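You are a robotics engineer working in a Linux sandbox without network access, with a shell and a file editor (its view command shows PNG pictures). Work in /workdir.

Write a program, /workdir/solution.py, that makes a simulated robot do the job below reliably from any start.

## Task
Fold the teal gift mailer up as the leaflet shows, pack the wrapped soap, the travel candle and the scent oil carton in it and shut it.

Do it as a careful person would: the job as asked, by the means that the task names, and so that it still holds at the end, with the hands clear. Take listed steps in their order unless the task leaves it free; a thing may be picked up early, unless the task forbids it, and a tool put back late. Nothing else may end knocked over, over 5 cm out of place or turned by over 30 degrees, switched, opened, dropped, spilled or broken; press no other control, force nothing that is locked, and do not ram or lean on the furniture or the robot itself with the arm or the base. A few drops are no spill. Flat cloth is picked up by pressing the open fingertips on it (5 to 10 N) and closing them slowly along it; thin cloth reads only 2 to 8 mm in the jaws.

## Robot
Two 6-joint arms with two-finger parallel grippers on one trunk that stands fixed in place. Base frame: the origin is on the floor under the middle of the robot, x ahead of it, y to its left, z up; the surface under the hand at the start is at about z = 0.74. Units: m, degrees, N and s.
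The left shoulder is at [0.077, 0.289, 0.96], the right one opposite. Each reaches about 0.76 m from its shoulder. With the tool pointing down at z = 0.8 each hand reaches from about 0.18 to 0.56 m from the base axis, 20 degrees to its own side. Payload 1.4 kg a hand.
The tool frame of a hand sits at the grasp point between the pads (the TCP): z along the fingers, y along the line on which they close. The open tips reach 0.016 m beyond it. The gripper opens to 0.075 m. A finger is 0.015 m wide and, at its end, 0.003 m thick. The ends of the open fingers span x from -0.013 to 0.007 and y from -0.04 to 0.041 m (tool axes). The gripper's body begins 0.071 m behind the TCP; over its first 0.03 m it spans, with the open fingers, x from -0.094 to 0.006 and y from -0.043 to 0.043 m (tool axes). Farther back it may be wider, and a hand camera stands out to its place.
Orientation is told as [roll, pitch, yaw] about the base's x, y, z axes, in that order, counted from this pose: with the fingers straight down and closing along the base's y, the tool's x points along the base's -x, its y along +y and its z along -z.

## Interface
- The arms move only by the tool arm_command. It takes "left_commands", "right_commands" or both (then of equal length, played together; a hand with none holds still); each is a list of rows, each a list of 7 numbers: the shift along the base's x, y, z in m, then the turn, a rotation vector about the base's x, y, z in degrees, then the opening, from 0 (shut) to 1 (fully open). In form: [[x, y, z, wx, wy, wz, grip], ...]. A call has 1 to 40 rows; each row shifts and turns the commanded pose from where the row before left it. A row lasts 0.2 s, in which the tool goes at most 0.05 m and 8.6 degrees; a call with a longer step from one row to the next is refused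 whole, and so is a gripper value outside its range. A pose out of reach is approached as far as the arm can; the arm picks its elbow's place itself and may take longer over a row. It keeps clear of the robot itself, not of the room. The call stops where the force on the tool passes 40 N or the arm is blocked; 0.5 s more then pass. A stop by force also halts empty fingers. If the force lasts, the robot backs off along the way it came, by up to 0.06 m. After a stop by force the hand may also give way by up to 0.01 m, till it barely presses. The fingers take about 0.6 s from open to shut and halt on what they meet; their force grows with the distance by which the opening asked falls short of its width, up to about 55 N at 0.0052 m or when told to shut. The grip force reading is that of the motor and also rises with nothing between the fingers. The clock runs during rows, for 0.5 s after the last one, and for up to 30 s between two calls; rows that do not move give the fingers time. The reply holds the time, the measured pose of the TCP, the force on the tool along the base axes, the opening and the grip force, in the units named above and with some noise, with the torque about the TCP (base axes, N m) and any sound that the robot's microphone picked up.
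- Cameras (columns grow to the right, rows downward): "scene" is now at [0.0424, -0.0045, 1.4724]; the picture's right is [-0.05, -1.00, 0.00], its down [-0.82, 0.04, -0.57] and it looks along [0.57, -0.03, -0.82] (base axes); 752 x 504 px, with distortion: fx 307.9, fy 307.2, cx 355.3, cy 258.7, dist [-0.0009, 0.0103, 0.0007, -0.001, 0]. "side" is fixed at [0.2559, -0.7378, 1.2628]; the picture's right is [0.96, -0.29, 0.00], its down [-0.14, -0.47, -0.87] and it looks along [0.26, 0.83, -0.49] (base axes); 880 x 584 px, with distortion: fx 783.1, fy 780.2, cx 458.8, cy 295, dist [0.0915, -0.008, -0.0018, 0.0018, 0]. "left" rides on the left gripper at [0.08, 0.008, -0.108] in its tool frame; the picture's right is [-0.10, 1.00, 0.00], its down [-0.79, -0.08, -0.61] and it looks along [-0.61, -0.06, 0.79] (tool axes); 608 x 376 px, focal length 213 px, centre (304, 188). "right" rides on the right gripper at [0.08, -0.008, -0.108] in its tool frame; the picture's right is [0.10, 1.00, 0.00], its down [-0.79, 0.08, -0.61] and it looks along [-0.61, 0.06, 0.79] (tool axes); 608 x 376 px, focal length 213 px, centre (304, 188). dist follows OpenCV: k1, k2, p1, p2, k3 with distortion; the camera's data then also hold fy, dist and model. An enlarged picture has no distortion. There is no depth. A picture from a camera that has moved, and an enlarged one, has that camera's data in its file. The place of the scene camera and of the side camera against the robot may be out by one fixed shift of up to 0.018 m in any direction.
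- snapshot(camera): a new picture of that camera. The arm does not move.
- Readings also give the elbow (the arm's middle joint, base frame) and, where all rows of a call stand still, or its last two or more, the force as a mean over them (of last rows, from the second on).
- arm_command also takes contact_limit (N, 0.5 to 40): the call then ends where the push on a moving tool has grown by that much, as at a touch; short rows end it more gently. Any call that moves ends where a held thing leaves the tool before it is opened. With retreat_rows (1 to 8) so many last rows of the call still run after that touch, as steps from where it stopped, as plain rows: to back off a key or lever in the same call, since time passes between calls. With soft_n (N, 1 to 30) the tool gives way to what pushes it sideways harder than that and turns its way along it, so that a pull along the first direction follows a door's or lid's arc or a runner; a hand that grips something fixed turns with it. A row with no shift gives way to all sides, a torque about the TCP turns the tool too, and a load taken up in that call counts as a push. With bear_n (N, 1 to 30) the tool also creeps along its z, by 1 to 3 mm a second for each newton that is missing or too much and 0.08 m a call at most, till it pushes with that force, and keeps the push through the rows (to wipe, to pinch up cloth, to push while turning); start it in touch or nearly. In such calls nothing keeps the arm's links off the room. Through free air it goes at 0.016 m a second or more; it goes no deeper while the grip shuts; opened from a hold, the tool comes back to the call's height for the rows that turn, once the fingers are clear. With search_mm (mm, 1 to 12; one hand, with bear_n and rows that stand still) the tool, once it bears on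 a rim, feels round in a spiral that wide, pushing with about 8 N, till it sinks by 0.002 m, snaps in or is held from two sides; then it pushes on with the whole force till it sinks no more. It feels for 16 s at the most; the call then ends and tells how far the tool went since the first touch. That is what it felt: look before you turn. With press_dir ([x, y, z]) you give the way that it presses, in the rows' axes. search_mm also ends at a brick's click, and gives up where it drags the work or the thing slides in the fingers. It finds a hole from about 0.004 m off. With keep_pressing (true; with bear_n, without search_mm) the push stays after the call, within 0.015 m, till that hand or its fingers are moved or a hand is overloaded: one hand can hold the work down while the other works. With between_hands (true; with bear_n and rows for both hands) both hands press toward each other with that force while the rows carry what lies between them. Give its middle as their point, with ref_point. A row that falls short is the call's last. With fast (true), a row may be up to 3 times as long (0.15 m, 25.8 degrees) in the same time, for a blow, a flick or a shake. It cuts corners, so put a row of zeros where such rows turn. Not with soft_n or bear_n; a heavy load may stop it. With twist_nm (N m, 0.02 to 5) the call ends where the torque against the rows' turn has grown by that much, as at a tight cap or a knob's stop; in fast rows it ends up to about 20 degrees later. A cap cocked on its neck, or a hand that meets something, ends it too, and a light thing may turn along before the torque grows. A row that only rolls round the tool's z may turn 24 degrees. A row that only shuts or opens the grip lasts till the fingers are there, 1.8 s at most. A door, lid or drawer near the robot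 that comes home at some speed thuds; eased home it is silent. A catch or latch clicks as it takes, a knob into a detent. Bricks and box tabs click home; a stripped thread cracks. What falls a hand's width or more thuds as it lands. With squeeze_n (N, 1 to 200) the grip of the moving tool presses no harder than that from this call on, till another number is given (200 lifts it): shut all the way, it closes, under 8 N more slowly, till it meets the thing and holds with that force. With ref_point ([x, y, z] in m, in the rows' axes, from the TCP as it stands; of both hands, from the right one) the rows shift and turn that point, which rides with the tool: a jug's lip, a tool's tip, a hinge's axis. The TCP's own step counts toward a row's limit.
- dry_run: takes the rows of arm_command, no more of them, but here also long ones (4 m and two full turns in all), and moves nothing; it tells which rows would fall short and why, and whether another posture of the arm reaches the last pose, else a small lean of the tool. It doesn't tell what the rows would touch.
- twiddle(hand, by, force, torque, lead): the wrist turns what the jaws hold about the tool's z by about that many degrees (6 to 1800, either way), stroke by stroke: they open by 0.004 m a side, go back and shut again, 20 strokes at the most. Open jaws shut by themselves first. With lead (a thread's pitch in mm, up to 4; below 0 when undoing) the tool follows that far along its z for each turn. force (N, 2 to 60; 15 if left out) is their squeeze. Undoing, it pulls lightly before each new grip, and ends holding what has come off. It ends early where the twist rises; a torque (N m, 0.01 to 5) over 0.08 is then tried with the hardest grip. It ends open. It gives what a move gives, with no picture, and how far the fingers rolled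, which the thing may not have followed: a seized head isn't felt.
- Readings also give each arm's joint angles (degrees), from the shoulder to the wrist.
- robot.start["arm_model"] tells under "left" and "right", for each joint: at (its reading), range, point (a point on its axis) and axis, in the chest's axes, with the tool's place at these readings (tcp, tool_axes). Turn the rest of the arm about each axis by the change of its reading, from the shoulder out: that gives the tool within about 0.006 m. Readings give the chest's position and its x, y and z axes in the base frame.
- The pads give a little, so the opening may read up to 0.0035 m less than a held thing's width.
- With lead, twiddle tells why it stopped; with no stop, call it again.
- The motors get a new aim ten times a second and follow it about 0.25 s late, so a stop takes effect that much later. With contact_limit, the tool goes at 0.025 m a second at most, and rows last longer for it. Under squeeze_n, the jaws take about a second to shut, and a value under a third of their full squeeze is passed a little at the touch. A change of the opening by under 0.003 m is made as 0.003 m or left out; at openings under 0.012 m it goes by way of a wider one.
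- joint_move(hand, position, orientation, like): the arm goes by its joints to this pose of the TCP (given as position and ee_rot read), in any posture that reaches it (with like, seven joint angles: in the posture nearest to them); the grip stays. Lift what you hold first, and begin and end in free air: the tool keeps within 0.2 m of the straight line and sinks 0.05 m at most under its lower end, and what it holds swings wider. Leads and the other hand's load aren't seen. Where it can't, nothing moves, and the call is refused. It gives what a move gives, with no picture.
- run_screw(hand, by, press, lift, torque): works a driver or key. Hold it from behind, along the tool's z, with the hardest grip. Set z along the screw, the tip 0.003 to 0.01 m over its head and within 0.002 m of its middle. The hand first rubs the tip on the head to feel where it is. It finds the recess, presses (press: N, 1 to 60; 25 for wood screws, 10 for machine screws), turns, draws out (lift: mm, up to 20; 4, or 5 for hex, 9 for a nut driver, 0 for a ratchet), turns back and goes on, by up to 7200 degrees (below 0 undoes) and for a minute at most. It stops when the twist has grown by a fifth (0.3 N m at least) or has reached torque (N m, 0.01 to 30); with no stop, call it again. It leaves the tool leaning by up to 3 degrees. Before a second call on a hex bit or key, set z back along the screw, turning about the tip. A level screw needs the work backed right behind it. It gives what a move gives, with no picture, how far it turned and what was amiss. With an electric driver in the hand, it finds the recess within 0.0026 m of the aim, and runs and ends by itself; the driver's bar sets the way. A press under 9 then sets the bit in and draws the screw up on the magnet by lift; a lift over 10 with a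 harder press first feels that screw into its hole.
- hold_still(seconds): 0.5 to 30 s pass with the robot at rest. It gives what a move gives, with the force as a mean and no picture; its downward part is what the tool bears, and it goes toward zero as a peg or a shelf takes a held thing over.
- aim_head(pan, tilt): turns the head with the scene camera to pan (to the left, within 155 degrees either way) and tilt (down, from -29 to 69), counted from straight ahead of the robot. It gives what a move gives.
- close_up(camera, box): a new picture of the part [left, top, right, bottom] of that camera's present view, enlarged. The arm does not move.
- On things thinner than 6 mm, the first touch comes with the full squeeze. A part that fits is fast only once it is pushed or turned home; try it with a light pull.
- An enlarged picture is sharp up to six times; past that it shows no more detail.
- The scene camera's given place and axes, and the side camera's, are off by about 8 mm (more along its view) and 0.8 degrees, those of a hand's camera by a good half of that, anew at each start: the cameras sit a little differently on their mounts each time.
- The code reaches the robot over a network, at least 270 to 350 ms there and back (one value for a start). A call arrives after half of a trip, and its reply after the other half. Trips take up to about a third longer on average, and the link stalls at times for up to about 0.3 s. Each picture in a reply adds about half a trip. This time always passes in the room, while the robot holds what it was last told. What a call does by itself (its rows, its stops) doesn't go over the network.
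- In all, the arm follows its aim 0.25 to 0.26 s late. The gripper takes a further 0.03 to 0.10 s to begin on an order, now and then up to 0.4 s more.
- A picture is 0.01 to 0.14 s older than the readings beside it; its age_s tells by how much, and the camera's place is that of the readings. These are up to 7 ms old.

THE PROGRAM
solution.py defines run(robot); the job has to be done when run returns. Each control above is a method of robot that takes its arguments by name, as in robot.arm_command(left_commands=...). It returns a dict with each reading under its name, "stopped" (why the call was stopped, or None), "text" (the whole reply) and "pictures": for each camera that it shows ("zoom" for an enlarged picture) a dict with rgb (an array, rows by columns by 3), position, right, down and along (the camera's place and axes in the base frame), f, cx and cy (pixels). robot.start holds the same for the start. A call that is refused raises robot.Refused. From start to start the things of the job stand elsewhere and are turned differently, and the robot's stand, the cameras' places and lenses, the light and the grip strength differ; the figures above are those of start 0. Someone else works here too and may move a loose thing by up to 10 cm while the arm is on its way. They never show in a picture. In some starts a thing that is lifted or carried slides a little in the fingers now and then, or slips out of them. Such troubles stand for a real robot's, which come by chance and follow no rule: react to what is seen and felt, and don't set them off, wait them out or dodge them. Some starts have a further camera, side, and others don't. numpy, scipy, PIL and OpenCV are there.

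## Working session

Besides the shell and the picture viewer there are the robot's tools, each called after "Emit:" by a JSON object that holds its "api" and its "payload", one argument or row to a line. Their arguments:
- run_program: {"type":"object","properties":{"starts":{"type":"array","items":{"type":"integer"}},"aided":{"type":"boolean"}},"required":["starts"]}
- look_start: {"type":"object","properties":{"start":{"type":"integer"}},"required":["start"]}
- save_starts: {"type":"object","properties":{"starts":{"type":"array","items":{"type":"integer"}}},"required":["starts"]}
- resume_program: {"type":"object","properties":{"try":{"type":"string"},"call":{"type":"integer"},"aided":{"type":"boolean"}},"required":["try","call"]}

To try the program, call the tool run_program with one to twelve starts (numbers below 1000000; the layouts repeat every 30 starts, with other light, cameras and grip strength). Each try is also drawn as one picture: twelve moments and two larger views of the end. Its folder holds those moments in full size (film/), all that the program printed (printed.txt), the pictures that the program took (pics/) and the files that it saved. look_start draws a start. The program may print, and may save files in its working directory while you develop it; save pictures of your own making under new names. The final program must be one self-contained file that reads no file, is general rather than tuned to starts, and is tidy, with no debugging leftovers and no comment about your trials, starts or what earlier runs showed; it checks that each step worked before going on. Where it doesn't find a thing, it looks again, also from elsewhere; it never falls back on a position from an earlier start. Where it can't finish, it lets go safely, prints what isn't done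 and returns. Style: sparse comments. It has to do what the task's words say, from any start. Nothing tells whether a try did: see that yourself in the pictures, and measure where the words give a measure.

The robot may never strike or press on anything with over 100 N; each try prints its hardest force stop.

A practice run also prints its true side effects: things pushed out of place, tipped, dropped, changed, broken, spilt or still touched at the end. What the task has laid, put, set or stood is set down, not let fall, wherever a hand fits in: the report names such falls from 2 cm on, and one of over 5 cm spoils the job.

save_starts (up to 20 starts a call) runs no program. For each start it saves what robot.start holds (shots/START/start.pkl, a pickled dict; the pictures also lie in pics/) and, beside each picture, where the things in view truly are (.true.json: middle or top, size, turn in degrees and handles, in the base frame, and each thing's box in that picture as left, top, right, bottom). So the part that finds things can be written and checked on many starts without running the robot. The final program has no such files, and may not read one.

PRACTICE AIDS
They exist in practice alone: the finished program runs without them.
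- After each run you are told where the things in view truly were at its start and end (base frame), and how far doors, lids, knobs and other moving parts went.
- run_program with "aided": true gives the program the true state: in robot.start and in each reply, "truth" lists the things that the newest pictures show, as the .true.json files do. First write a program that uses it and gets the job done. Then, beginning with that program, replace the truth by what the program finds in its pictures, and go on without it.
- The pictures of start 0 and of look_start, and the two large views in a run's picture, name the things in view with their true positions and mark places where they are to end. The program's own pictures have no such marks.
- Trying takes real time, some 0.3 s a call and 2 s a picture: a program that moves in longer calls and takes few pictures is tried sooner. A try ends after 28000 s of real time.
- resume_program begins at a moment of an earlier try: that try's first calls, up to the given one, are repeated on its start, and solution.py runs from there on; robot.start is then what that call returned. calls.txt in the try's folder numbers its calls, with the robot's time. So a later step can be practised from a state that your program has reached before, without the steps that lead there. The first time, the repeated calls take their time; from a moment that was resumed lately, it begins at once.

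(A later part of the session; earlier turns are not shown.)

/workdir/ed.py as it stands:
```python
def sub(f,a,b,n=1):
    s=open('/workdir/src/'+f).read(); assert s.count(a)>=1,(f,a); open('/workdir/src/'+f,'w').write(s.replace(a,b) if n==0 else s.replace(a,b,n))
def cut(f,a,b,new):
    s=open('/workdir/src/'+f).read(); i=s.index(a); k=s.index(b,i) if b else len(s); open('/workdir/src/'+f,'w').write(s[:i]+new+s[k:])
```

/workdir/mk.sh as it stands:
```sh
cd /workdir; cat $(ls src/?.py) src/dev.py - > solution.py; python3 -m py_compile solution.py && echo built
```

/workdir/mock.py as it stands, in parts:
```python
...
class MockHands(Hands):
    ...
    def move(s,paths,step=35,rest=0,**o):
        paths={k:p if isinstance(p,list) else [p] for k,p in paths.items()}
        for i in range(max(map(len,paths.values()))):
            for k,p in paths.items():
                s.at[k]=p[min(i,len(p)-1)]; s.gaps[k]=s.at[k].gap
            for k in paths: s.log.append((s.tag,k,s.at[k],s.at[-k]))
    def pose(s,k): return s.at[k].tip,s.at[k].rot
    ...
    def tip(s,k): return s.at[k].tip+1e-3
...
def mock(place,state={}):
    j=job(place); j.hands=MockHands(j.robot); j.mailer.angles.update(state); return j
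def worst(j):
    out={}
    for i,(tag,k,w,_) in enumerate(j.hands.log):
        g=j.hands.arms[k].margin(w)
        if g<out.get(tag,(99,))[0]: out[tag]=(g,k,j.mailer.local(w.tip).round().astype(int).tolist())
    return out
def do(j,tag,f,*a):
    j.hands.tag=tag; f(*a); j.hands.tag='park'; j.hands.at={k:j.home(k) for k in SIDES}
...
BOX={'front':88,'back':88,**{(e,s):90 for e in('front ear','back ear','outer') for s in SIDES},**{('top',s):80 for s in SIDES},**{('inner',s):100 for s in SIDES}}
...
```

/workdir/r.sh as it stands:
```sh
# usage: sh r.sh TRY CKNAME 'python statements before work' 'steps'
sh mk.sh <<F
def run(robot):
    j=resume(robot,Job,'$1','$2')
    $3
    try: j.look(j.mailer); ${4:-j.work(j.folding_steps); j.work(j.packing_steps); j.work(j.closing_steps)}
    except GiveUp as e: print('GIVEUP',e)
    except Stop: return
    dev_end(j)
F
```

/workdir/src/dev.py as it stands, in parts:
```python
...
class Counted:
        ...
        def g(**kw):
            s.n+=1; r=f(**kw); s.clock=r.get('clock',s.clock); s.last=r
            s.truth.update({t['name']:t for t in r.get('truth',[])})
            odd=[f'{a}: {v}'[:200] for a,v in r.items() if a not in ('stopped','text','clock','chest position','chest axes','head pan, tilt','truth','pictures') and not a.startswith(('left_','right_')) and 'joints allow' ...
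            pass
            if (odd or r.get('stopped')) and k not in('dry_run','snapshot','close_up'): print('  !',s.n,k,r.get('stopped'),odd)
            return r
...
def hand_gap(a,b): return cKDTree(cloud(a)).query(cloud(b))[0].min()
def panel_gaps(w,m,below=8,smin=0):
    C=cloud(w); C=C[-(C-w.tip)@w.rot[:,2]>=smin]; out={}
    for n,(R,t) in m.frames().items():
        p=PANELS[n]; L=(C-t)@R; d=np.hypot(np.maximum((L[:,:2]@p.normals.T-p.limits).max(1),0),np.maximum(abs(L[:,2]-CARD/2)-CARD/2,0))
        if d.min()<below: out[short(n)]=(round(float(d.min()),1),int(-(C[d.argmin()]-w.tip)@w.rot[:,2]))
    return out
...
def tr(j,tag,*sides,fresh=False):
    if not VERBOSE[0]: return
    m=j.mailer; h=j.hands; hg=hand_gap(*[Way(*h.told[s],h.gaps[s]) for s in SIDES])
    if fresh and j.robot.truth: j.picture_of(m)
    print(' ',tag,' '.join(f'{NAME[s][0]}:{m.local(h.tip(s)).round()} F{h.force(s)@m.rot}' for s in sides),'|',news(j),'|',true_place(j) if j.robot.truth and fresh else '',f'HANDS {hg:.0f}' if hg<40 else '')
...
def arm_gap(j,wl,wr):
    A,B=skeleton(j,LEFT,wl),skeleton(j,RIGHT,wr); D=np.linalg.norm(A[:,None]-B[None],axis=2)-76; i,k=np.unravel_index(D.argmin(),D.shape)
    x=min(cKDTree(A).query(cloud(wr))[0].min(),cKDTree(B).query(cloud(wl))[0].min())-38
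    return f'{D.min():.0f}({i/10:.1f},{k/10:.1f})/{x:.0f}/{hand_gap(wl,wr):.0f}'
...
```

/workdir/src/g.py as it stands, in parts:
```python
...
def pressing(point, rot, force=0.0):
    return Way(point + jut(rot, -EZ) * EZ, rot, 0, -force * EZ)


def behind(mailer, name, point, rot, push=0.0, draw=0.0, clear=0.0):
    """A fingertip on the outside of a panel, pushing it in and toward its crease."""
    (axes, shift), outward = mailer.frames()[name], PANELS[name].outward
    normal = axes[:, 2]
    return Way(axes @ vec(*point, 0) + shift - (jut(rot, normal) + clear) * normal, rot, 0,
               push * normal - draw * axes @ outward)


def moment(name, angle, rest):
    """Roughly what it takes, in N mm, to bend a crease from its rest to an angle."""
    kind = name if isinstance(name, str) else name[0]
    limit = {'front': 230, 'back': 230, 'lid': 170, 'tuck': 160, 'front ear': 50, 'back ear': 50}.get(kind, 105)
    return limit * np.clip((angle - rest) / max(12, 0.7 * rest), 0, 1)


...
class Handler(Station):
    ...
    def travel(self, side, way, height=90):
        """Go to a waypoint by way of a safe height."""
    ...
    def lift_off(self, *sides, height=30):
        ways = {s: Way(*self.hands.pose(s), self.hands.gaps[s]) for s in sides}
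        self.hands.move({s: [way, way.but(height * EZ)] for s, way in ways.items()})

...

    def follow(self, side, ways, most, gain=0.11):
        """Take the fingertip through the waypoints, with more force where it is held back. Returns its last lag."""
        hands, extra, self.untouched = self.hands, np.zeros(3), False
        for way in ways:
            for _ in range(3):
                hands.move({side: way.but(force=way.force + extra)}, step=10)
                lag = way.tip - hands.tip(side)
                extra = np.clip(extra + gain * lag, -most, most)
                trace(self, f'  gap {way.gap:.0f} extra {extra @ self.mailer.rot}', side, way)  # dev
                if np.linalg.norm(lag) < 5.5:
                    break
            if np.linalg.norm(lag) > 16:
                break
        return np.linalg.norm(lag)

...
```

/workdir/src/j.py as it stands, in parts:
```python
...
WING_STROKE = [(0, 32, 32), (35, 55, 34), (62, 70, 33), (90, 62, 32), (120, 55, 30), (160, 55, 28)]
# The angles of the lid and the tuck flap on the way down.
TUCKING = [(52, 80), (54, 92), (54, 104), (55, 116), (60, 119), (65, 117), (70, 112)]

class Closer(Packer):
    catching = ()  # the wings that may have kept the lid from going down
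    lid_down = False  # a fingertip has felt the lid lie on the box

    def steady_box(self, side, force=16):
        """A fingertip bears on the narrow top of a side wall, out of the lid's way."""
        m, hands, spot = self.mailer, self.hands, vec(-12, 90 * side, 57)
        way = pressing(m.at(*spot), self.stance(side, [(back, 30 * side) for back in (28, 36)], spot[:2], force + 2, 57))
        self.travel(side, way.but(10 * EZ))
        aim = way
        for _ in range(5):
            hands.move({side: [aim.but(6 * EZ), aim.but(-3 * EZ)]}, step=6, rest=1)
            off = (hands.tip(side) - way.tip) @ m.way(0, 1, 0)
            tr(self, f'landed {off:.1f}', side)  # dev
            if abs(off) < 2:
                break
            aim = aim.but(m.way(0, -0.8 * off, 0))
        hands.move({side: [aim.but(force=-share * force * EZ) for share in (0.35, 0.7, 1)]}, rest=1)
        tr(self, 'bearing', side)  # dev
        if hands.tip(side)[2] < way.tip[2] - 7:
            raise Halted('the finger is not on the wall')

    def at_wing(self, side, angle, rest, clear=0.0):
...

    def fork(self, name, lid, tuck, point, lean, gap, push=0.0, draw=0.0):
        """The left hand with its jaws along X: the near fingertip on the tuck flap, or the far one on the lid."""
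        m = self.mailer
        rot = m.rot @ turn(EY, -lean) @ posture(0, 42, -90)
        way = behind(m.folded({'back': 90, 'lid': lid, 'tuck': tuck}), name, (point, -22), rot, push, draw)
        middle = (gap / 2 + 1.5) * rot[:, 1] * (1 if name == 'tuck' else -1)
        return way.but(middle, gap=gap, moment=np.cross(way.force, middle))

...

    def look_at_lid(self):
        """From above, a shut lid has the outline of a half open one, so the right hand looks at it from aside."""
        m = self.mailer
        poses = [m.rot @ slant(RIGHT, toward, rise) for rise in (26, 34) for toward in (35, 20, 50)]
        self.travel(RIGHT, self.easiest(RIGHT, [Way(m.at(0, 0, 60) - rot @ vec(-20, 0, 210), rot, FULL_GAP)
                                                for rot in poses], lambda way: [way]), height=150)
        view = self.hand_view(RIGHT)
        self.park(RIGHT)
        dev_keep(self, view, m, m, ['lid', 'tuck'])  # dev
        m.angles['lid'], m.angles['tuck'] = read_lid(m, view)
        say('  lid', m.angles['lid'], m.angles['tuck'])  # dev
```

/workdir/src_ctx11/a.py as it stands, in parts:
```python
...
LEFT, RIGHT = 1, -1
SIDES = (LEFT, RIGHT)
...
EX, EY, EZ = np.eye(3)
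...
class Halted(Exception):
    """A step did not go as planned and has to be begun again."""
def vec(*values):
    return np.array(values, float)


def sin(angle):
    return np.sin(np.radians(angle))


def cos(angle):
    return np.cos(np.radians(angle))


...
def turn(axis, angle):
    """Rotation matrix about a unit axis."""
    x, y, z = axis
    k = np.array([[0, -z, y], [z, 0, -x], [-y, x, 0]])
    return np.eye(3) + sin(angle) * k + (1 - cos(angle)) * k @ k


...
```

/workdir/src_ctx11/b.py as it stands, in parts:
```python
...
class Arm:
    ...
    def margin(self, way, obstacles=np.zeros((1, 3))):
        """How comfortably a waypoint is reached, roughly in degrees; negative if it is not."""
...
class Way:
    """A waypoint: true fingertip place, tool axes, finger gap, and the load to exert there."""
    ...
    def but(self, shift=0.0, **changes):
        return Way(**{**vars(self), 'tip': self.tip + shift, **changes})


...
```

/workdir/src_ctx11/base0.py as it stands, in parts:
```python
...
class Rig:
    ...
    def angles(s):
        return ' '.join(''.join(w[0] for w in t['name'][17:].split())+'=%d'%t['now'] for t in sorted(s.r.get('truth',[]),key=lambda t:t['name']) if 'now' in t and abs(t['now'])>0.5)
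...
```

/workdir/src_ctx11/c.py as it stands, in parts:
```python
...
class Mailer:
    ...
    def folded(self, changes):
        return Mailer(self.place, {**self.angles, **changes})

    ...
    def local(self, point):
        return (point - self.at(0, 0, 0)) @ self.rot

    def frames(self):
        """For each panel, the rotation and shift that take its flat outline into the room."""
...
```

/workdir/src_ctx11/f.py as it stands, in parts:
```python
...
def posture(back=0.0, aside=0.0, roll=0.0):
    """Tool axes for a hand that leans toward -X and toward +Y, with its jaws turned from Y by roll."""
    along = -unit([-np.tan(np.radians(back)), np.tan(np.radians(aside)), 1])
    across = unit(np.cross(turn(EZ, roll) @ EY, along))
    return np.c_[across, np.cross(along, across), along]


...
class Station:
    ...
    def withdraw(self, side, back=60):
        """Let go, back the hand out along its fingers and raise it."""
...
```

Emit:
{"api": "resume_program", "payload": {
  "try": "063_start6",
  "call": 351,
  "aided": true
}}

```text
start 6: the program ran to its end; ended at 1211 s after 187 calls; force stops 0; side effects: none; picture: runs/078_start6/film.png
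truly, at the start (base frame, m): teal gift mailer middle [0.383, 0.332, 0.741], turned -63.0 degrees; wrapped soap middle [0.345, -0.182, 0.759], turned -21.0 degrees; teal gift mailer inside top [0.387, 0.334, 0.743], turned -63.0 degrees; travel candle middle [0.384, -0.101, 0.761], turned -24.0 degrees; scent oil carton middle [0.412, -0.02, 0.761], turned -29.0 degrees; teal gift mailer front wall middle [0.311, 0.295, 0.741], turned to 0.0 degrees (shut 90.0, open 0.0); teal gift mailer right front ear middle [0.363, 0.194, 0.741], turned to -0.0 degrees (shut 90.0, open 0.0); teal gift mailer right outer wall middle [0.438, 0.224, 0.741], turned to -0.0 degrees (shut 90.0, open 0.0); teal gift mailer right wall top middle [0.452, 0.197, 0.741], turned to 0.0 degrees (shut 90.0, open 0.0); teal gift mailer back wall middle [0.456, 0.369, 0.741], turned to -0.0 degrees (shut 90.0, open 0.0); teal gift mailer left front ear middle [0.261, 0.397, 0.741], turned to -0.0 degrees (shut 90.0, open 0.0); teal gift mailer right back ear middle [0.506, 0.267, 0.741], turned to 0.0 degrees (shut 90.0, open 0.0); teal gift mailer right inner wall middle [0.466, 0.17, 0.741], turned to 0.0 degrees (shut 90.0, open 0.0); teal gift mailer left outer wall middle [0.329, 0.44, 0.741], turned to -0.0 degrees (shut 90.0, open 0.0); teal gift mailer left wall top middle [0.315, 0.467, 0.741], turned to 0.0 degrees (shut 90.0, open 0.0); teal gift mailer left back ear middle [0.404, 0.469, 0.741], turned to 0.0 degrees (shut 90.0, open 0.0)
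truly, at the end (base frame, m): teal gift mailer middle [0.396, 0.191, 0.741], turned -76.0 degrees; wrapped soap middle [0.402, 0.151, 0.753], turned 16.0 degrees; teal gift mailer inside top [0.4, 0.192, 0.743], turned -76.0 degrees; travel candle middle [0.405, 0.208, 0.755], turned -42.0 degrees; scent oil carton middle [0.379, 0.244, 0.755], turned 16.0 degrees; teal gift mailer left lid wing middle [0.383, 0.27, 0.827], turned to 96.5 degrees (shut 90.0, open 0.0); teal gift mailer left wall top middle [0.375, 0.279, 0.796], turned to 91.6 degrees (shut 90.0, open 0.0); teal gift mailer left front ear middle [0.345, 0.271, 0.768], turned to 89.5 degrees (shut 90.0, open 0.0); teal gift mailer left outer wall middle [0.374, 0.282, 0.769], turned to 89.5 degrees (shut 90.0, open 0.0); teal gift mailer left inner wall middle [0.376, 0.275, 0.769], turned to 87.7 degrees (shut 90.0, open 0.0); teal gift mailer tuck flap middle [0.366, 0.184, 0.87], turned to 77.1 degrees (shut 90.0, open 0.0); teal gift mailer lid middle [0.418, 0.196, 0.838], turned to 36.8 degrees (shut 90.0, open 0.0); teal gift mailer front wall middle [0.344, 0.178, 0.769], turned to 89.7 degrees (shut 90.0, open 0.0); teal gift mailer back wall middle [0.449, 0.204, 0.769], turned to 90.4 degrees (shut 90.0, open 0.0); teal gift mailer right lid wing middle [0.421, 0.115, 0.827], turned to 95.0 degrees (shut 90.0, open 0.0); teal gift mailer right wall top middle [0.418, 0.104, 0.797], turned to 88.7 degrees (shut 90.0, open 0.0)
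truly, parts that move: teal gift mailer front wall turns from 90 (shut) to 0 (open) degrees: 0 at the start, 0 to 89.7 on the way, 89.7 at the end; teal gift mailer right front ear turns from 90 (shut) to 0 (open) degrees: -0 at the start, -0 to 90 on the way, 89.5 at the end; teal gift mailer right outer wall turns from 90 (shut) to 0 (open) degrees: -0 at the start, -0 to 90.4 on the way, 89.5 at the end; teal gift mailer right wall top turns from 90 (shut) to 0 (open) degrees: 0 at the start, 0 to 88.7 on the way, 88.7 at the end; teal gift mailer back wall turns from 90 (shut) to 0 (open) degrees: -0 at the start, -0 to 91.4 on the way, 90.4 at the end; teal gift mailer left front ear turns from 90 (shut) to 0 (open) degrees: -0 at the start, -0 to 90 on the way, 89.5 at the end; teal gift mailer right back ear turns from 90 (shut) to 0 (open) degrees: 0 at the start, 0 to 90 on the way, 89.5 at the end; teal gift mailer right inner wall turns from 90 (shut) to 0 (open) degrees: 0 at the start, 0 to 99.3 on the way, 90.6 at the end
=109 | [432. 180.  -1.] 
    gap 48 extra [ 0.2 -0.1  0.3] lag [ 1.6 -1.4  2.7] l:[-21. -21.  92.] F[ 5.2 -0.4 -1.1] | back=89 lid=68 tuck=122 | [432. 180.  -1.] 
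    gap 45 extra [-0.  -0.2  0.2] lag [-4.1 -0.8 -1.6] l:[-16. -21.  86.] F[ 4.   0.1 -0.2] | lid=63 tuck=130 | [432. 180.  -1.] 
    gap 44 extra [-0.9 -0.2 -0.4] lag [-15.1  -1.  -10.4] l:[ -8. -21.  87.] F[ 2.7  0.1 -0.5] | lid=42 tuck=126 | [432. 180.  -1.] 
    gap 44 extra [-2.3 -0.3 -1.4] lag [-23.1  -0.7 -16.7] l:[  0. -21.  93.] F[-0.5  1.  -0.3] | back=90 lid=37 tuck=122 | [432. 180.  -1.] 
    gap 44 extra [-3.  -0.3 -2.5] lag [-26.3  -1.1 -17.5] l:[  3. -21.  94.] F[-3.8  1.9  0.6] | lid=36 tuck=84 Rto=87 | [432. 180.  -1.] 
   HALTED the tuck flap does not follow
  look 499 [422.6 197.7  -1. ] 0.73/189 lid=40 tuck=68 Lwi=107 | off [-9.4 17.7  0. ] lid 40!=36 tuck 68!=74 Lto 80!=92 Lin 100!=88 Lwi 107!=97
  lid 37.7 75.9
== tuck_in2 call 503 t=1153
  landed 1.4 r:[-11. -89.  61.] F[ 0.7  0.8 -1.4] | tuck=74 |  
  bearing r:[-14. -84.  61.] F[ -0.8  -1.9 -19.7] |  |  
    gap 57 extra [0.4 0.  0.3] lag [6.3 0.1 4.4] l:[-37. -22. 108.] F[ 0.9 -0.2 -0.7] | lid=55 tuck=80 | [432. 180.  -1.] 
    gap 57 extra [0.7 0.  0.5] lag [4.9 0.2 4.1] l:[-36. -22. 108.] F[ 0.7  0.2 -0.2] | tuck=82 | [432. 180.  -1.] 
    gap 57 extra [0.8 0.1 0.7] lag [2.5 1.5 2.5] l:[-33. -24. 110.] F[0.5 0.7 0.7] | lid=54 tuck=85 | [432. 180.  -1.] 
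    gap 54 extra [0.6 0.1 0.5] lag [-3.2  0.1 -3. ] l:[-26. -22. 106.] F[ 2.8 -0.7 -2. ] | tuck=102 | [432. 180.  -1.] 
    gap 51 extra [0.4 0.1 0.3] lag [-3.9  0.2 -3.5] l:[-21. -22. 103.] F[ 3.3 -0.4 -2.2] | tuck=116 | [432. 180.  -1.] 
    gap 48 extra [0.2 0.1 0.2] lag [-3.2 -0.3 -1.6] l:[-17. -22.  96.] F[ 3.6  0.1 -1.2] | lid=58 tuck=127 | [432. 180.  -1.] 
    gap 45 extra [-0.1  0.1  0.1] lag [-5.  -0.6 -1.7] l:[-15. -21.  87.] F[ 3.3  0.4 -0.7] | tuck=130 | [432. 180.  -1.] 
    gap 44 extra [-0.9  0.  -0.4] lag [-13.1  -1.   -7.1] l:[-10. -21.  83.] F[ 1.   1.1 -0.2] | lid=53 tuck=128 | [432. 180.  -1.] 
    gap 44 extra [-1.8  0.  -0.9] lag [-15.3   0.   -9. ] l:[ -8. -22.  85.] F[-1.4  1.9  0.5] | lid=51 tuck=131 | [432. 180.  -1.] 
    gap 44 extra [-2.7 -0.  -1.4] lag [-15.6  -0.7  -8.9] l:[ -7. -21.  85.] F[-1.4  1.4 -0.6] |  | [432. 180.  -1.] 
   HALTED the tuck flap does not follow
  look 534 [386.7 208.5  13.8] 0.68/148 Lwi=81 Rwi=75 | off [-9.3 17.5 -0.2] lid 41!=37 tuck 66!=77 Lto 80!=92 Lin 100!=88 Lwi 81!=96 Rto 80!=89 Rwi 75!=95
  lid 36.3 82.2
```

```bash
cd /workdir && cut -c1-190 runs/078_start6/printed.txt | grep -v "landed" | head -42; ls runs/078_start6/pics | tail -50 | tr '\n' ' '
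```

```text
  look 352 [412.  203.5   4.5] 0.79/209 front=88 back=88 Lfrea=90 Lbaea=90 Lou=90 Lto=80 Lin=100 Lwi=10 Rfrea=90 Rbaea=90 Rou=90 Rto=80 Rin=100 | off [-9.  17.5  0.5] 
== fold_tuck1 call 352 t=0
  bearing l:[-10.  87.  66.] F[  0.4   0.3 -17.7] |  |  
  astride 2.3 r:[ 57. -24. 175.] F[-0.1 -0.2  0. ] l:[-10.  87.  66.] F[  0.3   0.4 -17.5] | Lto=83 Lin=96 | [422. 185.   4.] 
  tuck 2.3 r:[116. -26. 137.] F[ 1.  -0.9 -1.5] | back=84 lid=-34 tuck=122 | [424. 186.   5.] 
  eased r:[ 80. -24. 164.] F[-2.9 -2.8  1.2] | back=89 lid=-17 tuck=68 | [424. 186.   5.] 
  look 370 [414.5 203.1   4.8] 0.82/272 lid=-14 tuck=66 | off [-9.5 17.1 -0.2] Lto 80!=84 Lin 100!=95
== fold_wing-1 call 370 t=908
  bearing l:[-10.  89.  65.] F[  0.5   0.2 -17.8] | Lou=90 Lto=86 Lin=94 |  
  peak r:[ 74. -51. 104.] F[ 2.   0.8 -1.1] l:[-10.  89.  65.] F[  0.4   0.4 -18. ] | back=87 lid=-26 Lto=92 Lin=88 Rwi=172 | [424. 186.   4.] 
  look 400 [414.1 203.7   4.3] 0.75/273 Rwi=94 | off [-9.9 17.7  0.3] Lto 80!=92 Lin 100!=88
== fold_wing1 call 400 t=960
  bearing r:[-10. -86.  63.] F[ -0.6  -1.  -15.6] |  |  
  peak l:[ 73.  50. 103.] F[ 0.9 -0.3 -0.5] r:[-11. -89.  63.] F[ -0.1  -0.1 -16.6] | lid=-22 Lwi=153 | [431. 181.  -1.] 
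  look 426 [422.  198.8  -0.5] 0.76/290 Lwi=84 | off [-9.  17.8  0.5] Lto 80!=92 Lin 100!=88
== fold_wing2 call 426 t=1006
  bearing r:[-11. -86.  63.] F[ -0.6  -1.2 -15.6] |  |  
  peak l:[ 75.  50. 105.] F[ 2.  -0.4 -1.1] r:[-11. -86.  63.] F[ -0.6  -1.1 -15.7] | back=87 lid=-27 Lwi=172 | [431. 181.  -1.] 
  look 443 [422.2 198.8  -0.6] 0.77/294 Lwi=96 | off [-9.8 17.8  0.4] Lto 80!=92 Lin 100!=88
== crease_lid1 call 443 t=1042
  bearing r:[-12. -85.  62.] F[ -0.5  -1.4 -20.4] |  |  
  look 468 [422.3 198.1  -0.8] 0.69/185 lid=47 tuck=57 Lwi=76 | off [-9.7 18.1  0.2] lid 47!=42 tuck 57!=66 Lto 80!=92 Lin 100!=88 Lwi 76!=97
  lid 44.5 67.7
== tuck_in1 call 472 t=1099
  bearing r:[-12. -86.  61.] F[ -0.7  -1.5 -20.1] |  |  
    gap 57 extra [ 0.   0.1 -0. ] lag [ 0.7  0.9 -0.2] l:[-32. -23. 113.] F[ 1.6 -0.1 -0.9] | lid=57 tuck=82 | [432. 180.  -1.] 
    gap 54 extra [0.1 0.  0. ] lag [ 0.8 -0.3  0.8] l:[-30. -22. 103.] F[ 3.1 -0.4 -1.5] | lid=61 tuck=94 | [432. 180.  -1.] 
    gap 51 extra [ 0.1 -0.   0.1] lag [ 0.6 -1.2  1.5] l:[-26. -21.  98.] F[ 4.4 -0.6 -1.7] | back=90 lid=63 tuck=109 | [432. 180.  -1.] 
    gap 48 extra [ 0.2 -0.1  0.3] lag [ 1.6 -1.4  2.7] l:[-21. -21.  92.] F[ 5.2 -0.4 -1.1] | back=89 lid=68 tuck=122 | [432. 180.  -1.] 
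    gap 45 extra [-0.  -0.2  0.2] lag [-4.1 -0.8 -1.6] l:[-16. -21.  86.] F[ 4.   0.1 -0.2] | lid=63 tuck=130 | [432. 180.  -1.] 
    gap 44 extra [-0.9 -0.2 -0.4] lag [-15.1  -1.  -10.4] l:[ -8. -21.  87.] F[ 2.7  0.1 -0.5] | lid=42 tuck=126 | [432. 180.  -1.] 
    gap 44 extra [-2.3 -0.3 -1.4] lag [-23.1  -0.7 -16.7] l:[  0. -21.  93.] F[-0.5  1.  -0.3] | back=90 lid=37 tuck=122 | [432. 180.  -1.] 
    gap 44 extra [-3.  -0.3 -2.5] lag [-26.3  -1.1 -17.5] l:[  3. -21.  94.] F[-3.8  1.9  0.6] | lid=36 tuck=84 Rto=87 | [432. 180.  -1.] 
   HALTED the tuck flap does not follow
  look 499 [422.6 197.7  -1. ] 0.73/189 lid=40 tuck=68 Lwi=107 | off [-9.4 17.7  0. ] lid 40!=36 tuck 68!=74 Lto 80!=92 Lin 100!=88 Lwi 107!=97
  lid 37.7 75.9
== tuck_in2 call 503 t=1153
  bearing r:[-14. -84.  61.] F[ -0.8  -1.9 -19.7] |  |  
    gap 57 extra [0.4 0.  0.3] lag [6.3 0.1 4.4] l:[-37. -22. 108.] F[ 0.9 -0.2 -0.7] | lid=55 tuck=80 | [432. 180.  -1.] 
    gap 57 extra [0.7 0.  0.5] lag [4.9 0.2 4.1] l:[-36. -22. 108.] F[ 0.7  0.2 -0.2] | tuck=82 | [432. 180.  -1.] 
    gap 57 extra [0.8 0.1 0.7] lag [2.5 1.5 2.5] l:[-33. -24. 110.] F[0.5 0.7 0.7] | lid=54 tuck=85 | [432. 180.  -1.] 
    gap 54 extra [0.6 0.1 0.5] lag [-3.2  0.1 -3. ] l:[-26. -22. 106.] F[ 2.8 -0.7 -2. ] | tuck=102 | [432. 180.  -1.] 
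539_zoom.json 539_zoom.png 541_zoom.json 541_zoom.png 543_zoom.json 543_zoom.png 546_zoom.json 546_zoom.png 548_zoom.json 548_zoom.png 550_zoom.json 550_zoom.png 552_zoom.json 552_zoom.png 557_zoom.json 557_zoom.png 559_zoom.json 559_zoom.png 560_right.json 560_right.png 563_zoom.json 563_zoom.png 567_zoom.json 567_zoom.png 569_zoom.json 569_zoom.png 571_zoom.json 571_zoom.png 573_zoom.json 573_zoom.png 575_zoom.json 575_zoom.png 577_zoom.json 577_zoom.png 579_zoom.json 579_zoom.png 581_zoom.json 581_zoom.png 584_zoom.json 584_zoom.png 586_zoom.json 586_zoom.png 588_zoom.json 588_zoom.png 593_zoom.json 593_zoom.png 595_zoom.json 595_zoom.png 596_right.json 596_right.png 
```

```bash
cd /workdir && cp -r src src_ctx12 && python3 - <<'E'
from ed import *
cut('j.py',"# The angles of the lid and the tuck flap","class Closer",'''# Tucking in: the angles of the lid and the flap, the hand's lean, the far finger's room, the push along X and down.
TUCKING = [(52, 80, 25, 16, 1.0, 1.0), (54, 92, 28, 12, 2.0, 1.4), (55, 102, 30, 7, 2.8, 1.7), (56, 110, 31, 2, 3.2, 1.9),
           (60, 112, 33, 0, 2.9, 2.2), (64, 112, 35, 0, 2.6, 2.4), (68, 110, 35, 0, 2.4, 2.6), (71, 107, 33, 0, 2.2, 2.8)]


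''')
sub('j.py',"    lid_down = False  # a fingertip has felt the lid lie on the box\n","    lid_down = False  # a fingertip has felt the lid lie on the box\n    nudge = 0  # how much farther in the tuck flap is to be pushed than planned\n")
sub('j.py','''        if hands.tip(side)[2] < way.tip[2] - 7:
            raise Halted('the finger is not on the wall')
''','''        high = hands.tip(side)[2] - way.tip[2]
        if abs(high) > 8:
            raise Halted('the finger is not on the wall')
        hands.arms[side].shift = hands.arms[side].shift - 0.7 * (high - 1) * EZ
''')
cut('j.py','    def fork(','    def look_at_lid','''    def fork(self, lean):
        """The left hand's axes with its jaws along X, come from the left."""
        return self.mailer.rot @ turn(EY, -lean) @ posture(0, 42, -90)

    def on_lid(self, lid, force=0.0, lean=-10, gap=42, reach=71):
        """The far fingertip on the lid."""
        rot = self.fork(lean)
        way = behind(self.mailer.folded({'back': 90, 'lid': lid}), 'lid', (108.7 + reach, -22), rot, force)
        return way.but(-gap / 2 * rot[:, 1], gap=gap, moment=np.cross(gap / 2 * rot[:, 1], way.force))

    def crease_lid(self, peak=78):
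        """Bend the lid well down with the tuck flap still outside. It comes back half way, and is pliant from then on."""
        m, rest = self.mailer, self.mailer.angles['lid']
        self.steady_box(RIGHT, 21)

        def at(lid, rest=rest):
            return self.on_lid(lid, moment('lid', lid, rest) / 72, lean=6, gap=0, reach=81)

        self.travel(LEFT, at(rest - 16).but(m.way(0, 150, 0)), height=130)
        self.hands.move({LEFT: at(rest - 16)}, step=20)
        if self.follow(LEFT, [at(lid) for lid in np.arange(peak, rest + 4, -14)[::-1]], 3, 0.07) > 16:
            self.catching = SIDES
            raise Halted('the lid does not go down')
        self.hands.move({LEFT: [at(lid, 42) for lid in (62, 48, 34, 22)] + [at(22).but(70 * EZ, force=0 * EZ)]}, step=15)
        self.withdraw(RIGHT)
        m.angles['lid'] = 42

    def over_corner(self, lid, tuck, lean, room, along=0.0, down=0.0, reach=36):
        """The near fingertip on the tuck flap and the far one over the lid."""
        m, rot = self.mailer, self.fork(lean)
        axes, shift = m.folded({'back': 90, 'lid': lid, 'tuck': tuck}).frames()['tuck']
        gap = min(64, (reach * sin(tuck) + 2) / cos(lid - lean) + room)
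        return pressing(axes @ vec(212.3 + reach, -22, 0) + shift, rot).but(
            gap / 2 * rot[:, 1], gap=gap, force=m.way(along, 0, -down))

    def press_home(self):
        m, hands = self.mailer, self.hands
        hands.move({LEFT: [self.on_lid(91, force) for force in (7, 12, 17)]}, step=8, rest=1)
        tr(self, f'pressed {hands.tip(LEFT)[2] - self.on_lid(91).tip[2]:.1f}', LEFT, RIGHT, fresh=True)  # dev
        self.lid_down = hands.tip(LEFT)[2] < self.on_lid(85).tip[2]
        self.lift_off(LEFT, height=70)
        m.angles.update(lid=90, tuck=88)

    def tuck_in(self):
        """Bring the lid down with the tuck flap bent in, so that it passes inside the front wall."""
        m, hands, rest = self.mailer, self.hands, self.mailer.angles['tuck']
        self.steady_box(RIGHT, 21)
        start = self.over_corner(m.angles['lid'] + m.angles['back'] - 90, rest, 22, 28)
        self.travel(LEFT, start.but(14 * EZ), height=170)
        ways = [self.over_corner(*step).but(m.way(self.nudge * (step[1] > 100), 0, 0)) for step in TUCKING if step[1] > rest + 4]
        if self.follow(LEFT, ways, 3, 0.06, near=4) > 10:
            way = Way(*hands.pose(LEFT), 66)
            self.nudge += -4 if m.local(way.tip)[0] > m.local(ways[-1].tip)[0] + 6 else 3
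            hands.move({LEFT: [way.but(m.way(-10, 0, 0))] * 3}, step=8)
            raise Halted('the tuck flap does not go in')
        for step in ((72, 4, 14), (75, 4.5, -10)):
            hands.move({LEFT: self.on_lid(*step)}, step=8, rest=1)
            tr(self, f'over {step}', LEFT, RIGHT, fresh=True)  # dev
        self.press_home()
        self.withdraw(RIGHT)

    def press_lid(self):
        self.travel(LEFT, self.on_lid(80).but(35 * EZ), height=150)
        self.press_home()

''')
sub('g.py',"def follow(self, side, ways, most, gain=0.11):","def follow(self, side, ways, most, gain=0.11, near=5.5):")
sub('g.py',"if np.linalg.norm(lag) < 5.5:","if np.linalg.norm(lag) < near:")
sub('g.py',"'tuck': 160,","'tuck': 140,")
E
sh mk.sh </dev/null
cat > t25.py <<'E'
from mock import *
for p in ((400,56,1),(410,85,0),(428,183,1),(440,60,0),(395,120,8),(440,200,-4)):
    j=mock(p,{**BOX,('wing',1):96,('wing',-1):96,'tuck':66,'lid':-14}); m=j.mailer; do(j,'cr',j.crease_lid); do(j,'in',j.tuck_in); do(j,'pr',j.press_lid); g={}
    for tag,k,w,o in j.hands.log:
        wl,wr=(w,o) if k==1 else (o,w); d=hand_gap(wl,wr)
        if d<g.get(tag,(999,))[0]: g[tag]=(round(d),arm_gap(j,wl,wr))
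    print(p,{k:(round(v[0]),*v[1:]) for k,v in worst(j).items()},g['in'])
j=mock((410,85,0),{**BOX,('wing',1):96,('wing',-1):96,'tuck':67,'lid':40}); m=j.mailer
def tips(w): return [m.local(w.tip+s*(w.gap/2)*w.rot[:,1]).round() for s in (-1,1)]
for st in [(42,67,22,28)]+TUCKING:
    L,T=st[:2]; w=j.over_corner(*st); print(L,T,round(w.gap),*tips(w),'tip',round(54.1-104*sin(L)-49.5*sin(L+T)),round(56+104*cos(L)+49.5*cos(L+T)),round(j.hands.arms[1].margin(w)),panel_gaps(w,m.folded({'lid':L,'tuck':T}),12))
for L,T,le in [(72,102,14),(75,100,-10),(91,88,-10)]:
    w=j.on_lid(L,5,le); print(L,T,*tips(w),round(j.hands.arms[1].margin(w)),panel_gaps(w,m.folded({'lid':L,'tuck':T}),12))
E
python3 t25.py | sed 's/np.float64//g'
```

```text
built
(400, 56, 1) {'cr': (4, -1, [-12, -90, 60]), 'in': (4, -1, [-12, -90, 60]), 'pr': (21, 1, [-143, 407, 180])} (45, '103(4.9,4.9)/68/45')
(410, 85, 0) {'cr': (8, -1, [-12, -90, 60]), 'in': (8, -1, [-12, -90, 60]), 'pr': (21, 1, [-160, 375, 180])} (45, '103(4.9,4.9)/68/45')
(428, 183, 1) {'cr': (10, 1, [99, 128, 124]), 'in': (20, -1, [-12, -90, 60]), 'pr': (21, 1, [-173, 280, 180])} (45, '99(4.9,3.0)/68/45')
(440, 60, 0) {'cr': (21, 1, [-190, 380, 180]), 'in': (21, 1, [-190, 400, 180]), 'pr': (21, 1, [-190, 400, 180])} (45, '103(4.9,4.9)/68/45')
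(395, 120, 8) {'cr': (14, -1, [-12, -90, 60]), 'in': (14, -1, [-12, -90, 60]), 'pr': (21, 1, [-96, 357, 180])} (45, '103(4.9,4.9)/68/45')
(440, 200, -4) {'cr': (-1, 1, [99, 128, 130]), 'in': (19, -1, [-12, -90, 60]), 'pr': (16, 1, [-36, -22, 150])} (45, '94(4.9,3.0)/68/45')
42 67 64 [-50. -22. 127.] [ 10. -22. 151.] tip -62 117 42 {'tuck': (0.0, 2)}
52 80 58 [-55. -22. 101.] [ -3. -22. 125.] tip -65 87 35 {'tuck': (0.0, 2)}
54 92 54 [-51. -22.  92.] [ -3. -22. 117.] tip -58 76 32 {'lid': (9.2, 2), 'tuck': (0.0, 0)}
55 102 48 [-46. -22.  87.] [ -4. -22. 111.] tip -50 70 30 {'lid': (4.8, 2), 'tuck': (0.0, 0)}
56 110 42 [-42. -22.  83.] [ -6. -22. 105.] tip -44 66 30 {'lid': (0.2, 3), 'tuck': (0.1, 3)}
60 112 40 [-42. -22.  76.] [ -9. -22.  98.] tip -43 59 27 {'lid': (0.0, 0), 'tuck': (0.0, 0)}
64 112 40 [-43. -22.  69.] [-10. -22.  93.] tip -43 52 25 {'lid': (0.0, 0), 'tuck': (0.0, 0)}
68 110 43 [-44. -22.  63.] [ -9. -22.  87.] tip -44 45 24 {'front': (8.3, 11), 'lid': (0.0, 2), 'tuck': (0.0, 0)}
71 107 46 [-46. -22.  58.] [ -8. -22.  83.] tip -46 40 26 {'front': (3.6, 11), 'lid': (0.0, 0), 'tuck': (0.0, 2)}
72 102 [-53. -22.  73.] [-12. -22.  83.] 40 {'lid': (0.0, 0), 'tuck': (5.8, 3)}
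75 100 [-54. -22.  87.] [-13. -22.  80.] 46 {'lid': (0.0, 2), 'tuck': (10.0, 8)}
91 88 [-58. -22.  68.] [-17. -22.  60.] 47 {'front': (6.3, 0), 'lid': (0.0, 2), 'tuck': (11.3, 0)}
```

```bash
cd /workdir && sh r.sh 063_start6 fold_tuck1 "LOUD['tuck_in']=3; TRIES[0]=3" "j.work(j.closing_steps)"
```

```text
built
```

Emit:
{"api": "resume_program", "payload": {
  "try": "063_start6",
  "call": 351,
  "aided": true
}}

```text
start 6: the program ran to its end; ended at 1157 s after 162 calls; force stops 0; side effects: none; picture: runs/079_start6/film.png
truly, at the start (base frame, m): teal gift mailer middle [0.383, 0.332, 0.741], turned -63.0 degrees; wrapped soap middle [0.345, -0.182, 0.759], turned -21.0 degrees; teal gift mailer inside top [0.387, 0.334, 0.743], turned -63.0 degrees; travel candle middle [0.384, -0.101, 0.761], turned -24.0 degrees; scent oil carton middle [0.412, -0.02, 0.761], turned -29.0 degrees; teal gift mailer front wall middle [0.311, 0.295, 0.741], turned to 0.0 degrees (shut 90.0, open 0.0); teal gift mailer right front ear middle [0.363, 0.194, 0.741], turned to -0.0 degrees (shut 90.0, open 0.0); teal gift mailer right outer wall middle [0.438, 0.224, 0.741], turned to -0.0 degrees (shut 90.0, open 0.0); teal gift mailer right wall top middle [0.452, 0.197, 0.741], turned to 0.0 degrees (shut 90.0, open 0.0); teal gift mailer back wall middle [0.456, 0.369, 0.741], turned to -0.0 degrees (shut 90.0, open 0.0); teal gift mailer left front ear middle [0.261, 0.397, 0.741], turned to -0.0 degrees (shut 90.0, open 0.0); teal gift mailer right back ear middle [0.506, 0.267, 0.741], turned to 0.0 degrees (shut 90.0, open 0.0); teal gift mailer right inner wall middle [0.466, 0.17, 0.741], turned to 0.0 degrees (shut 90.0, open 0.0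); teal gift mailer left outer wall middle [0.329, 0.44, 0.741], turned to -0.0 degrees (shut 90.0, open 0.0); teal gift mailer left wall top middle [0.315, 0.467, 0.741], turned to 0.0 degrees (shut 90.0, open 0.0); teal gift mailer left back ear middle [0.404, 0.469, 0.741], turned to 0.0 degrees (shut 90.0, open 0.0)
truly, at the end (base frame, m): teal gift mailer middle [0.425, 0.185, 0.741], turned -86.0 degrees; wrapped soap middle [0.425, 0.143, 0.753], turned 5.0 degrees; teal gift mailer inside top [0.429, 0.185, 0.743], turned -86.0 degrees; travel candle middle [0.438, 0.199, 0.755], turned -53.0 degrees; scent oil carton middle [0.419, 0.239, 0.755], turned 5.0 degrees; teal gift mailer left wall top middle [0.419, 0.275, 0.797], turned to 84.3 degrees (shut 90.0, open 0.0); teal gift mailer left front ear middle [0.388, 0.272, 0.768], turned to 89.5 degrees (shut 90.0, open 0.0); teal gift mailer left outer wall middle [0.419, 0.278, 0.769], turned to 89.5 degrees (shut 90.0, open 0.0); teal gift mailer left inner wall middle [0.419, 0.271, 0.77], turned to 94.9 degrees (shut 90.0, open 0.0); teal gift mailer left lid wing middle [0.42, 0.265, 0.774], turned to 93.0 degrees (shut 90.0, open 0.0); teal gift mailer front wall middle [0.371, 0.181, 0.769], turned to 89.2 degrees (shut 90.0, open 0.0); teal gift mailer tuck flap middle [0.374, 0.181, 0.768], turned to 88.3 degrees (shut 90.0, open 0.0); teal gift mailer lid middle [0.426, 0.185, 0.794], turned to 91.2 degrees (shut 90.0, open 0.0); teal gift mailer back wall middle [0.478, 0.188, 0.769], turned to 91.2 degrees (shut 90.0, open 0.0); gift goods board middle [0.381, -0.102, 0.744], turned -24.0 degrees; teal gift mailer right wall top middle [0.431, 0.094, 0.797], turned to 84.0 degrees (shut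 90.0, open 0.0)
truly, parts that move: teal gift mailer front wall turns from 90 (shut) to 0 (open) degrees: 0 at the start, 0 to 89.7 on the way, 89.2 at the end; teal gift mailer right front ear turns from 90 (shut) to 0 (open) degrees: -0 at the start, -0 to 90 on the way, 89.5 at the end; teal gift mailer right outer wall turns from 90 (shut) to 0 (open) degrees: -0 at the start, -0 to 90.5 on the way, 89.5 at the end; teal gift mailer right wall top turns from 90 (shut) to 0 (open) degrees: 0 at the start, 0 to 84 on the way, 84 at the end; teal gift mailer back wall turns from 90 (shut) to 0 (open) degrees: -0 at the start, -0 to 91.4 on the way, 91.2 at the end; teal gift mailer left front ear turns from 90 (shut) to 0 (open) degrees: -0 at the start, -0 to 90.1 on the way, 89.5 at the end; teal gift mailer right back ear turns from 90 (shut) to 0 (open) degrees: 0 at the start, 0 to 90 on the way, 89.5 at the end; teal gift mailer right inner wall turns from 90 (shut) to 0 (open) degrees: 0 at the start, 0 to 99.3 on the way, 95.2 at the end
0.6] Lto 80!=84 Lin 100!=95
== crease_lid1 call 443 t=1037
  landed 1.0 r:[-11. -89.  61.] F[ 0.3  0.5 -0.9] | back=89 lid=-15 Lwi=93 |  
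  bearing r:[-11. -87.  60.] F[ -1.   -1.5 -19.9] |  |  
  look 469 [415.4 202.9   4.6] 0.60/144 lid=47 tuck=57 Lwi=73 | off [-9.6 17.9  0.6] lid 47!=41 tuck 57!=65 Lto 80!=84 Lin 100!=95 Lwi 73!=93
  lid 42.8 68.1
== tuck_in1 call 473 t=1095
  landed 1.7 r:[-11. -88.  61.] F[ 0.5  0.7 -1. ] | back=91 lid=41 |  
  bearing r:[-12. -85.  61.] F[ -0.9  -1.6 -19.9] |  |  
    gap 58 extra [ 0.2 -0.   0.2] lag [ 2.7 -0.1  2.9] l:[-31. -22. 110.] F[0.7 0.5 0.1] | lid=56 tuck=79 Rto=81 Rin=98 | [425. 185.   4.] 
    gap 54 extra [ 0.3 -0.   0.4] lag [ 2.5 -0.1  3.1] l:[-29. -22. 101.] F[1.4 0.8 0.3] | lid=58 tuck=94 | [425. 185.   4.] 
    gap 48 extra [ 0.4 -0.1  0.5] lag [ 1.8 -0.9  2.6] l:[-27. -21.  96.] F[ 2.8  0.2 -0.3] | lid=60 tuck=106 | [425. 185.   4.] 
    gap 42 extra [ 0.6 -0.1  0.7] lag [ 2.7 -1.2  2.9] l:[-27. -21.  91.] F[ 3.3  0.  -0.6] | back=90 lid=62 tuck=113 | [425. 185.   4.] 
    gap 42 extra [ 0.7 -0.2  0.9] lag [ 2.5 -1.   3.3] l:[-26. -21.  91.] F[3.1 0.3 0.1] |  | [425. 185.   4.] 
    gap 42 extra [ 0.8 -0.3  1.1] lag [ 1.1 -1.1  3.1] l:[-25. -21.  91.] F[2.4 0.7 1.3] | tuck=116 | [425. 185.   4.] 
    gap 40 extra [ 0.8 -0.3  1.2] lag [ 0.7 -1.1  2.3] l:[-26. -21.  85.] F[2.8 0.2 0.5] | lid=67 tuck=119 | [425. 185.   4.] 
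    gap 40 extra [ 0.9 -0.4  1.4] lag [ 1.3 -0.7  2.9] l:[-28. -21.  78.] F[ 3.3  0.  -0.1] | lid=70 | [425. 185.   4.] 
    gap 43 extra [ 0.9 -0.4  1.5] lag [ 0.1 -0.6  1.4] l:[-27. -21.  73.] F[2.1 0.3 0.6] | lid=72 tuck=116 | [425. 185.   4.] 
    gap 46 extra [ 0.9 -0.4  1.6] lag [-0.3 -0.5  2.3] l:[-27. -22.  68.] F[0.4 1.4 2. ] | lid=73 tuck=114 | [425. 185.   4.] 
  over (72, 4, 14) l:[-42. -20.  69.] F[-1.8  1.2 -0.7] r:[-12. -85.  61.] F[ -1.   -1.6 -19.8] | lid=80 tuck=98 Rto=82 | [425. 185.   4.] 
  over (75, 4.5, -10) l:[-42. -19.  74.] F[-1.   0.9 -0.5] r:[-12. -85.  61.] F[ -1.   -1.6 -19.8] | back=91 lid=82 tuck=96 | [425. 185.   4.] 
  pressed -0.0 l:[-41. -21.  64.] F[ -1.    0.  -16.3] r:[-12. -85.  61.] F[ -1.1  -1.7 -19.7] | lid=91 tuck=88 Rin=97 | [425. 185.   4.] 
  look 509 [415.3 201.9   4. ] 0.50/124 lid=90 tuck=88 | off [-9.7 16.9  0. ] back 88!=91 Lto 80!=84 Lin 100!=95 Lwi 73!=93 Rto 80!=84
  lid 86.2 99
== end call 513 t=1157
END front=89 back=91 lid=91 tuck=88 Lfrea=90 Lbaea=90 Lou=90 Lto=84 Lin=95 Lwi=93 Rfrea=90 Rbaea=90 Rou=90 Rto=84 Rin=95 Rwi=93
```

```bash
cd /workdir && cut -c1-190 runs/079_start6/printed.txt | grep -v "landed" | head -22
```

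```text
  look 352 [412.  203.5   4.5] 0.79/209 front=88 back=88 Lfrea=90 Lbaea=90 Lou=90 Lto=80 Lin=100 Lwi=10 Rfrea=90 Rbaea=90 Rou=90 Rto=80 Rin=100 | off [-9.  17.5  0.5] 
== fold_tuck1 call 352 t=0
  bearing l:[-11.  89.  66.] F[  0.8   0.  -18.4] | Lou=90 |  
  astride 2.3 r:[ 57. -24. 174.] F[ 0.5  0.5 -0.1] l:[-11.  89.  62.] F[  0.7   0.1 -18.3] | Lto=84 Lin=95 | [423. 185.   4.] 
  tuck 2.3 r:[116. -26. 139.] F[ 1.5 -0.5 -1.6] | back=84 lid=-33 tuck=121 | [425. 186.   5.] 
  eased r:[ 78. -23. 164.] F[-2.3 -2.5  1. ] | back=89 lid=-16 tuck=66 | [425. 186.   5.] 
  look 371 [415.7 203.3   5.4] 0.77/247 lid=-13 tuck=64 | off [-9.3 17.3  0.4] Lto 80!=84 Lin 100!=95
== fold_wing-1 call 371 t=909
  bearing l:[-9. 89. 62.] F[ -0.1   0.2 -16.4] |  |  
   HALTED the wing does not go round
  look 396 [414.7 203.5   4.7] 0.75/244 Rwi=53 | off [-9.3 17.5 -0.3] Lto 80!=84 Lin 100!=95
== fold_wing-2 call 396 t=952
  bearing l:[-10.  88.  61.] F[ -0.3   0.5 -16. ] |  |  
  peak r:[ 72. -49. 105.] F[ 1.2 -0.1 -0.3] l:[-10.  88.  61.] F[ -0.5   0.7 -15.8] | back=88 lid=-24 Lou=90 Rwi=172 | [424. 186.   5.] 
  look 417 [415.  203.6   4.8] 0.74/271 Rwi=92 | off [-9.  17.6 -0.2] Lto 80!=84 Lin 100!=95
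== fold_wing1 call 417 t=991
  bearing r:[-11. -86.  63.] F[ -0.3  -0.7 -15.8] |  |  
  peak l:[ 73.  51. 104.] F[ 1.8 -0.5 -1.3] r:[-11. -86.  61.] F[ -0.2  -0.6 -15.9] | back=87 lid=-24 Lwi=172 | [425. 185.   4.] 
  look 443 [415.4 203.    4.6] 0.72/260 Lwi=93 | off [-9.6 18.   0.6] Lto 80!=84 Lin 100!=95
== crease_lid1 call 443 t=1037
  bearing r:[-11. -87.  60.] F[ -1.   -1.5 -19.9] |  |  
  look 469 [415.4 202.9   4.6] 0.60/144 lid=47 tuck=57 Lwi=73 | off [-9.6 17.9  0.6] lid 47!=41 tuck 57!=65 Lto 80!=84 Lin 100!=95 Lwi 73!=93
```

```bash
cd /workdir && python3 - <<'E'
from ed import *
cut('j.py',"TUCKING = [","\n\nclass Closer",'''TUCKING = [(50, 80, 25, 16, 1.0, 0.5), (52, 92, 28, 12, 1.9, 0.8), (53, 102, 30, 7, 2.8, 1.0), (55, 110, 31, 2, 3.1, 1.1),
           (59, 112, 33, 0, 2.9, 1.4), (64, 112, 35, 0, 2.6, 1.7), (68, 110, 35, 0, 2.4, 2.0), (71, 107, 33, 0, 2.0, 2.2)]
''')
E
sh r.sh 063_start6 fold_tuck1 "LOUD['fold_wing']=3; STOP[0]='crease_lid1'" "j.work(j.closing_steps)"
```

```text
built
```

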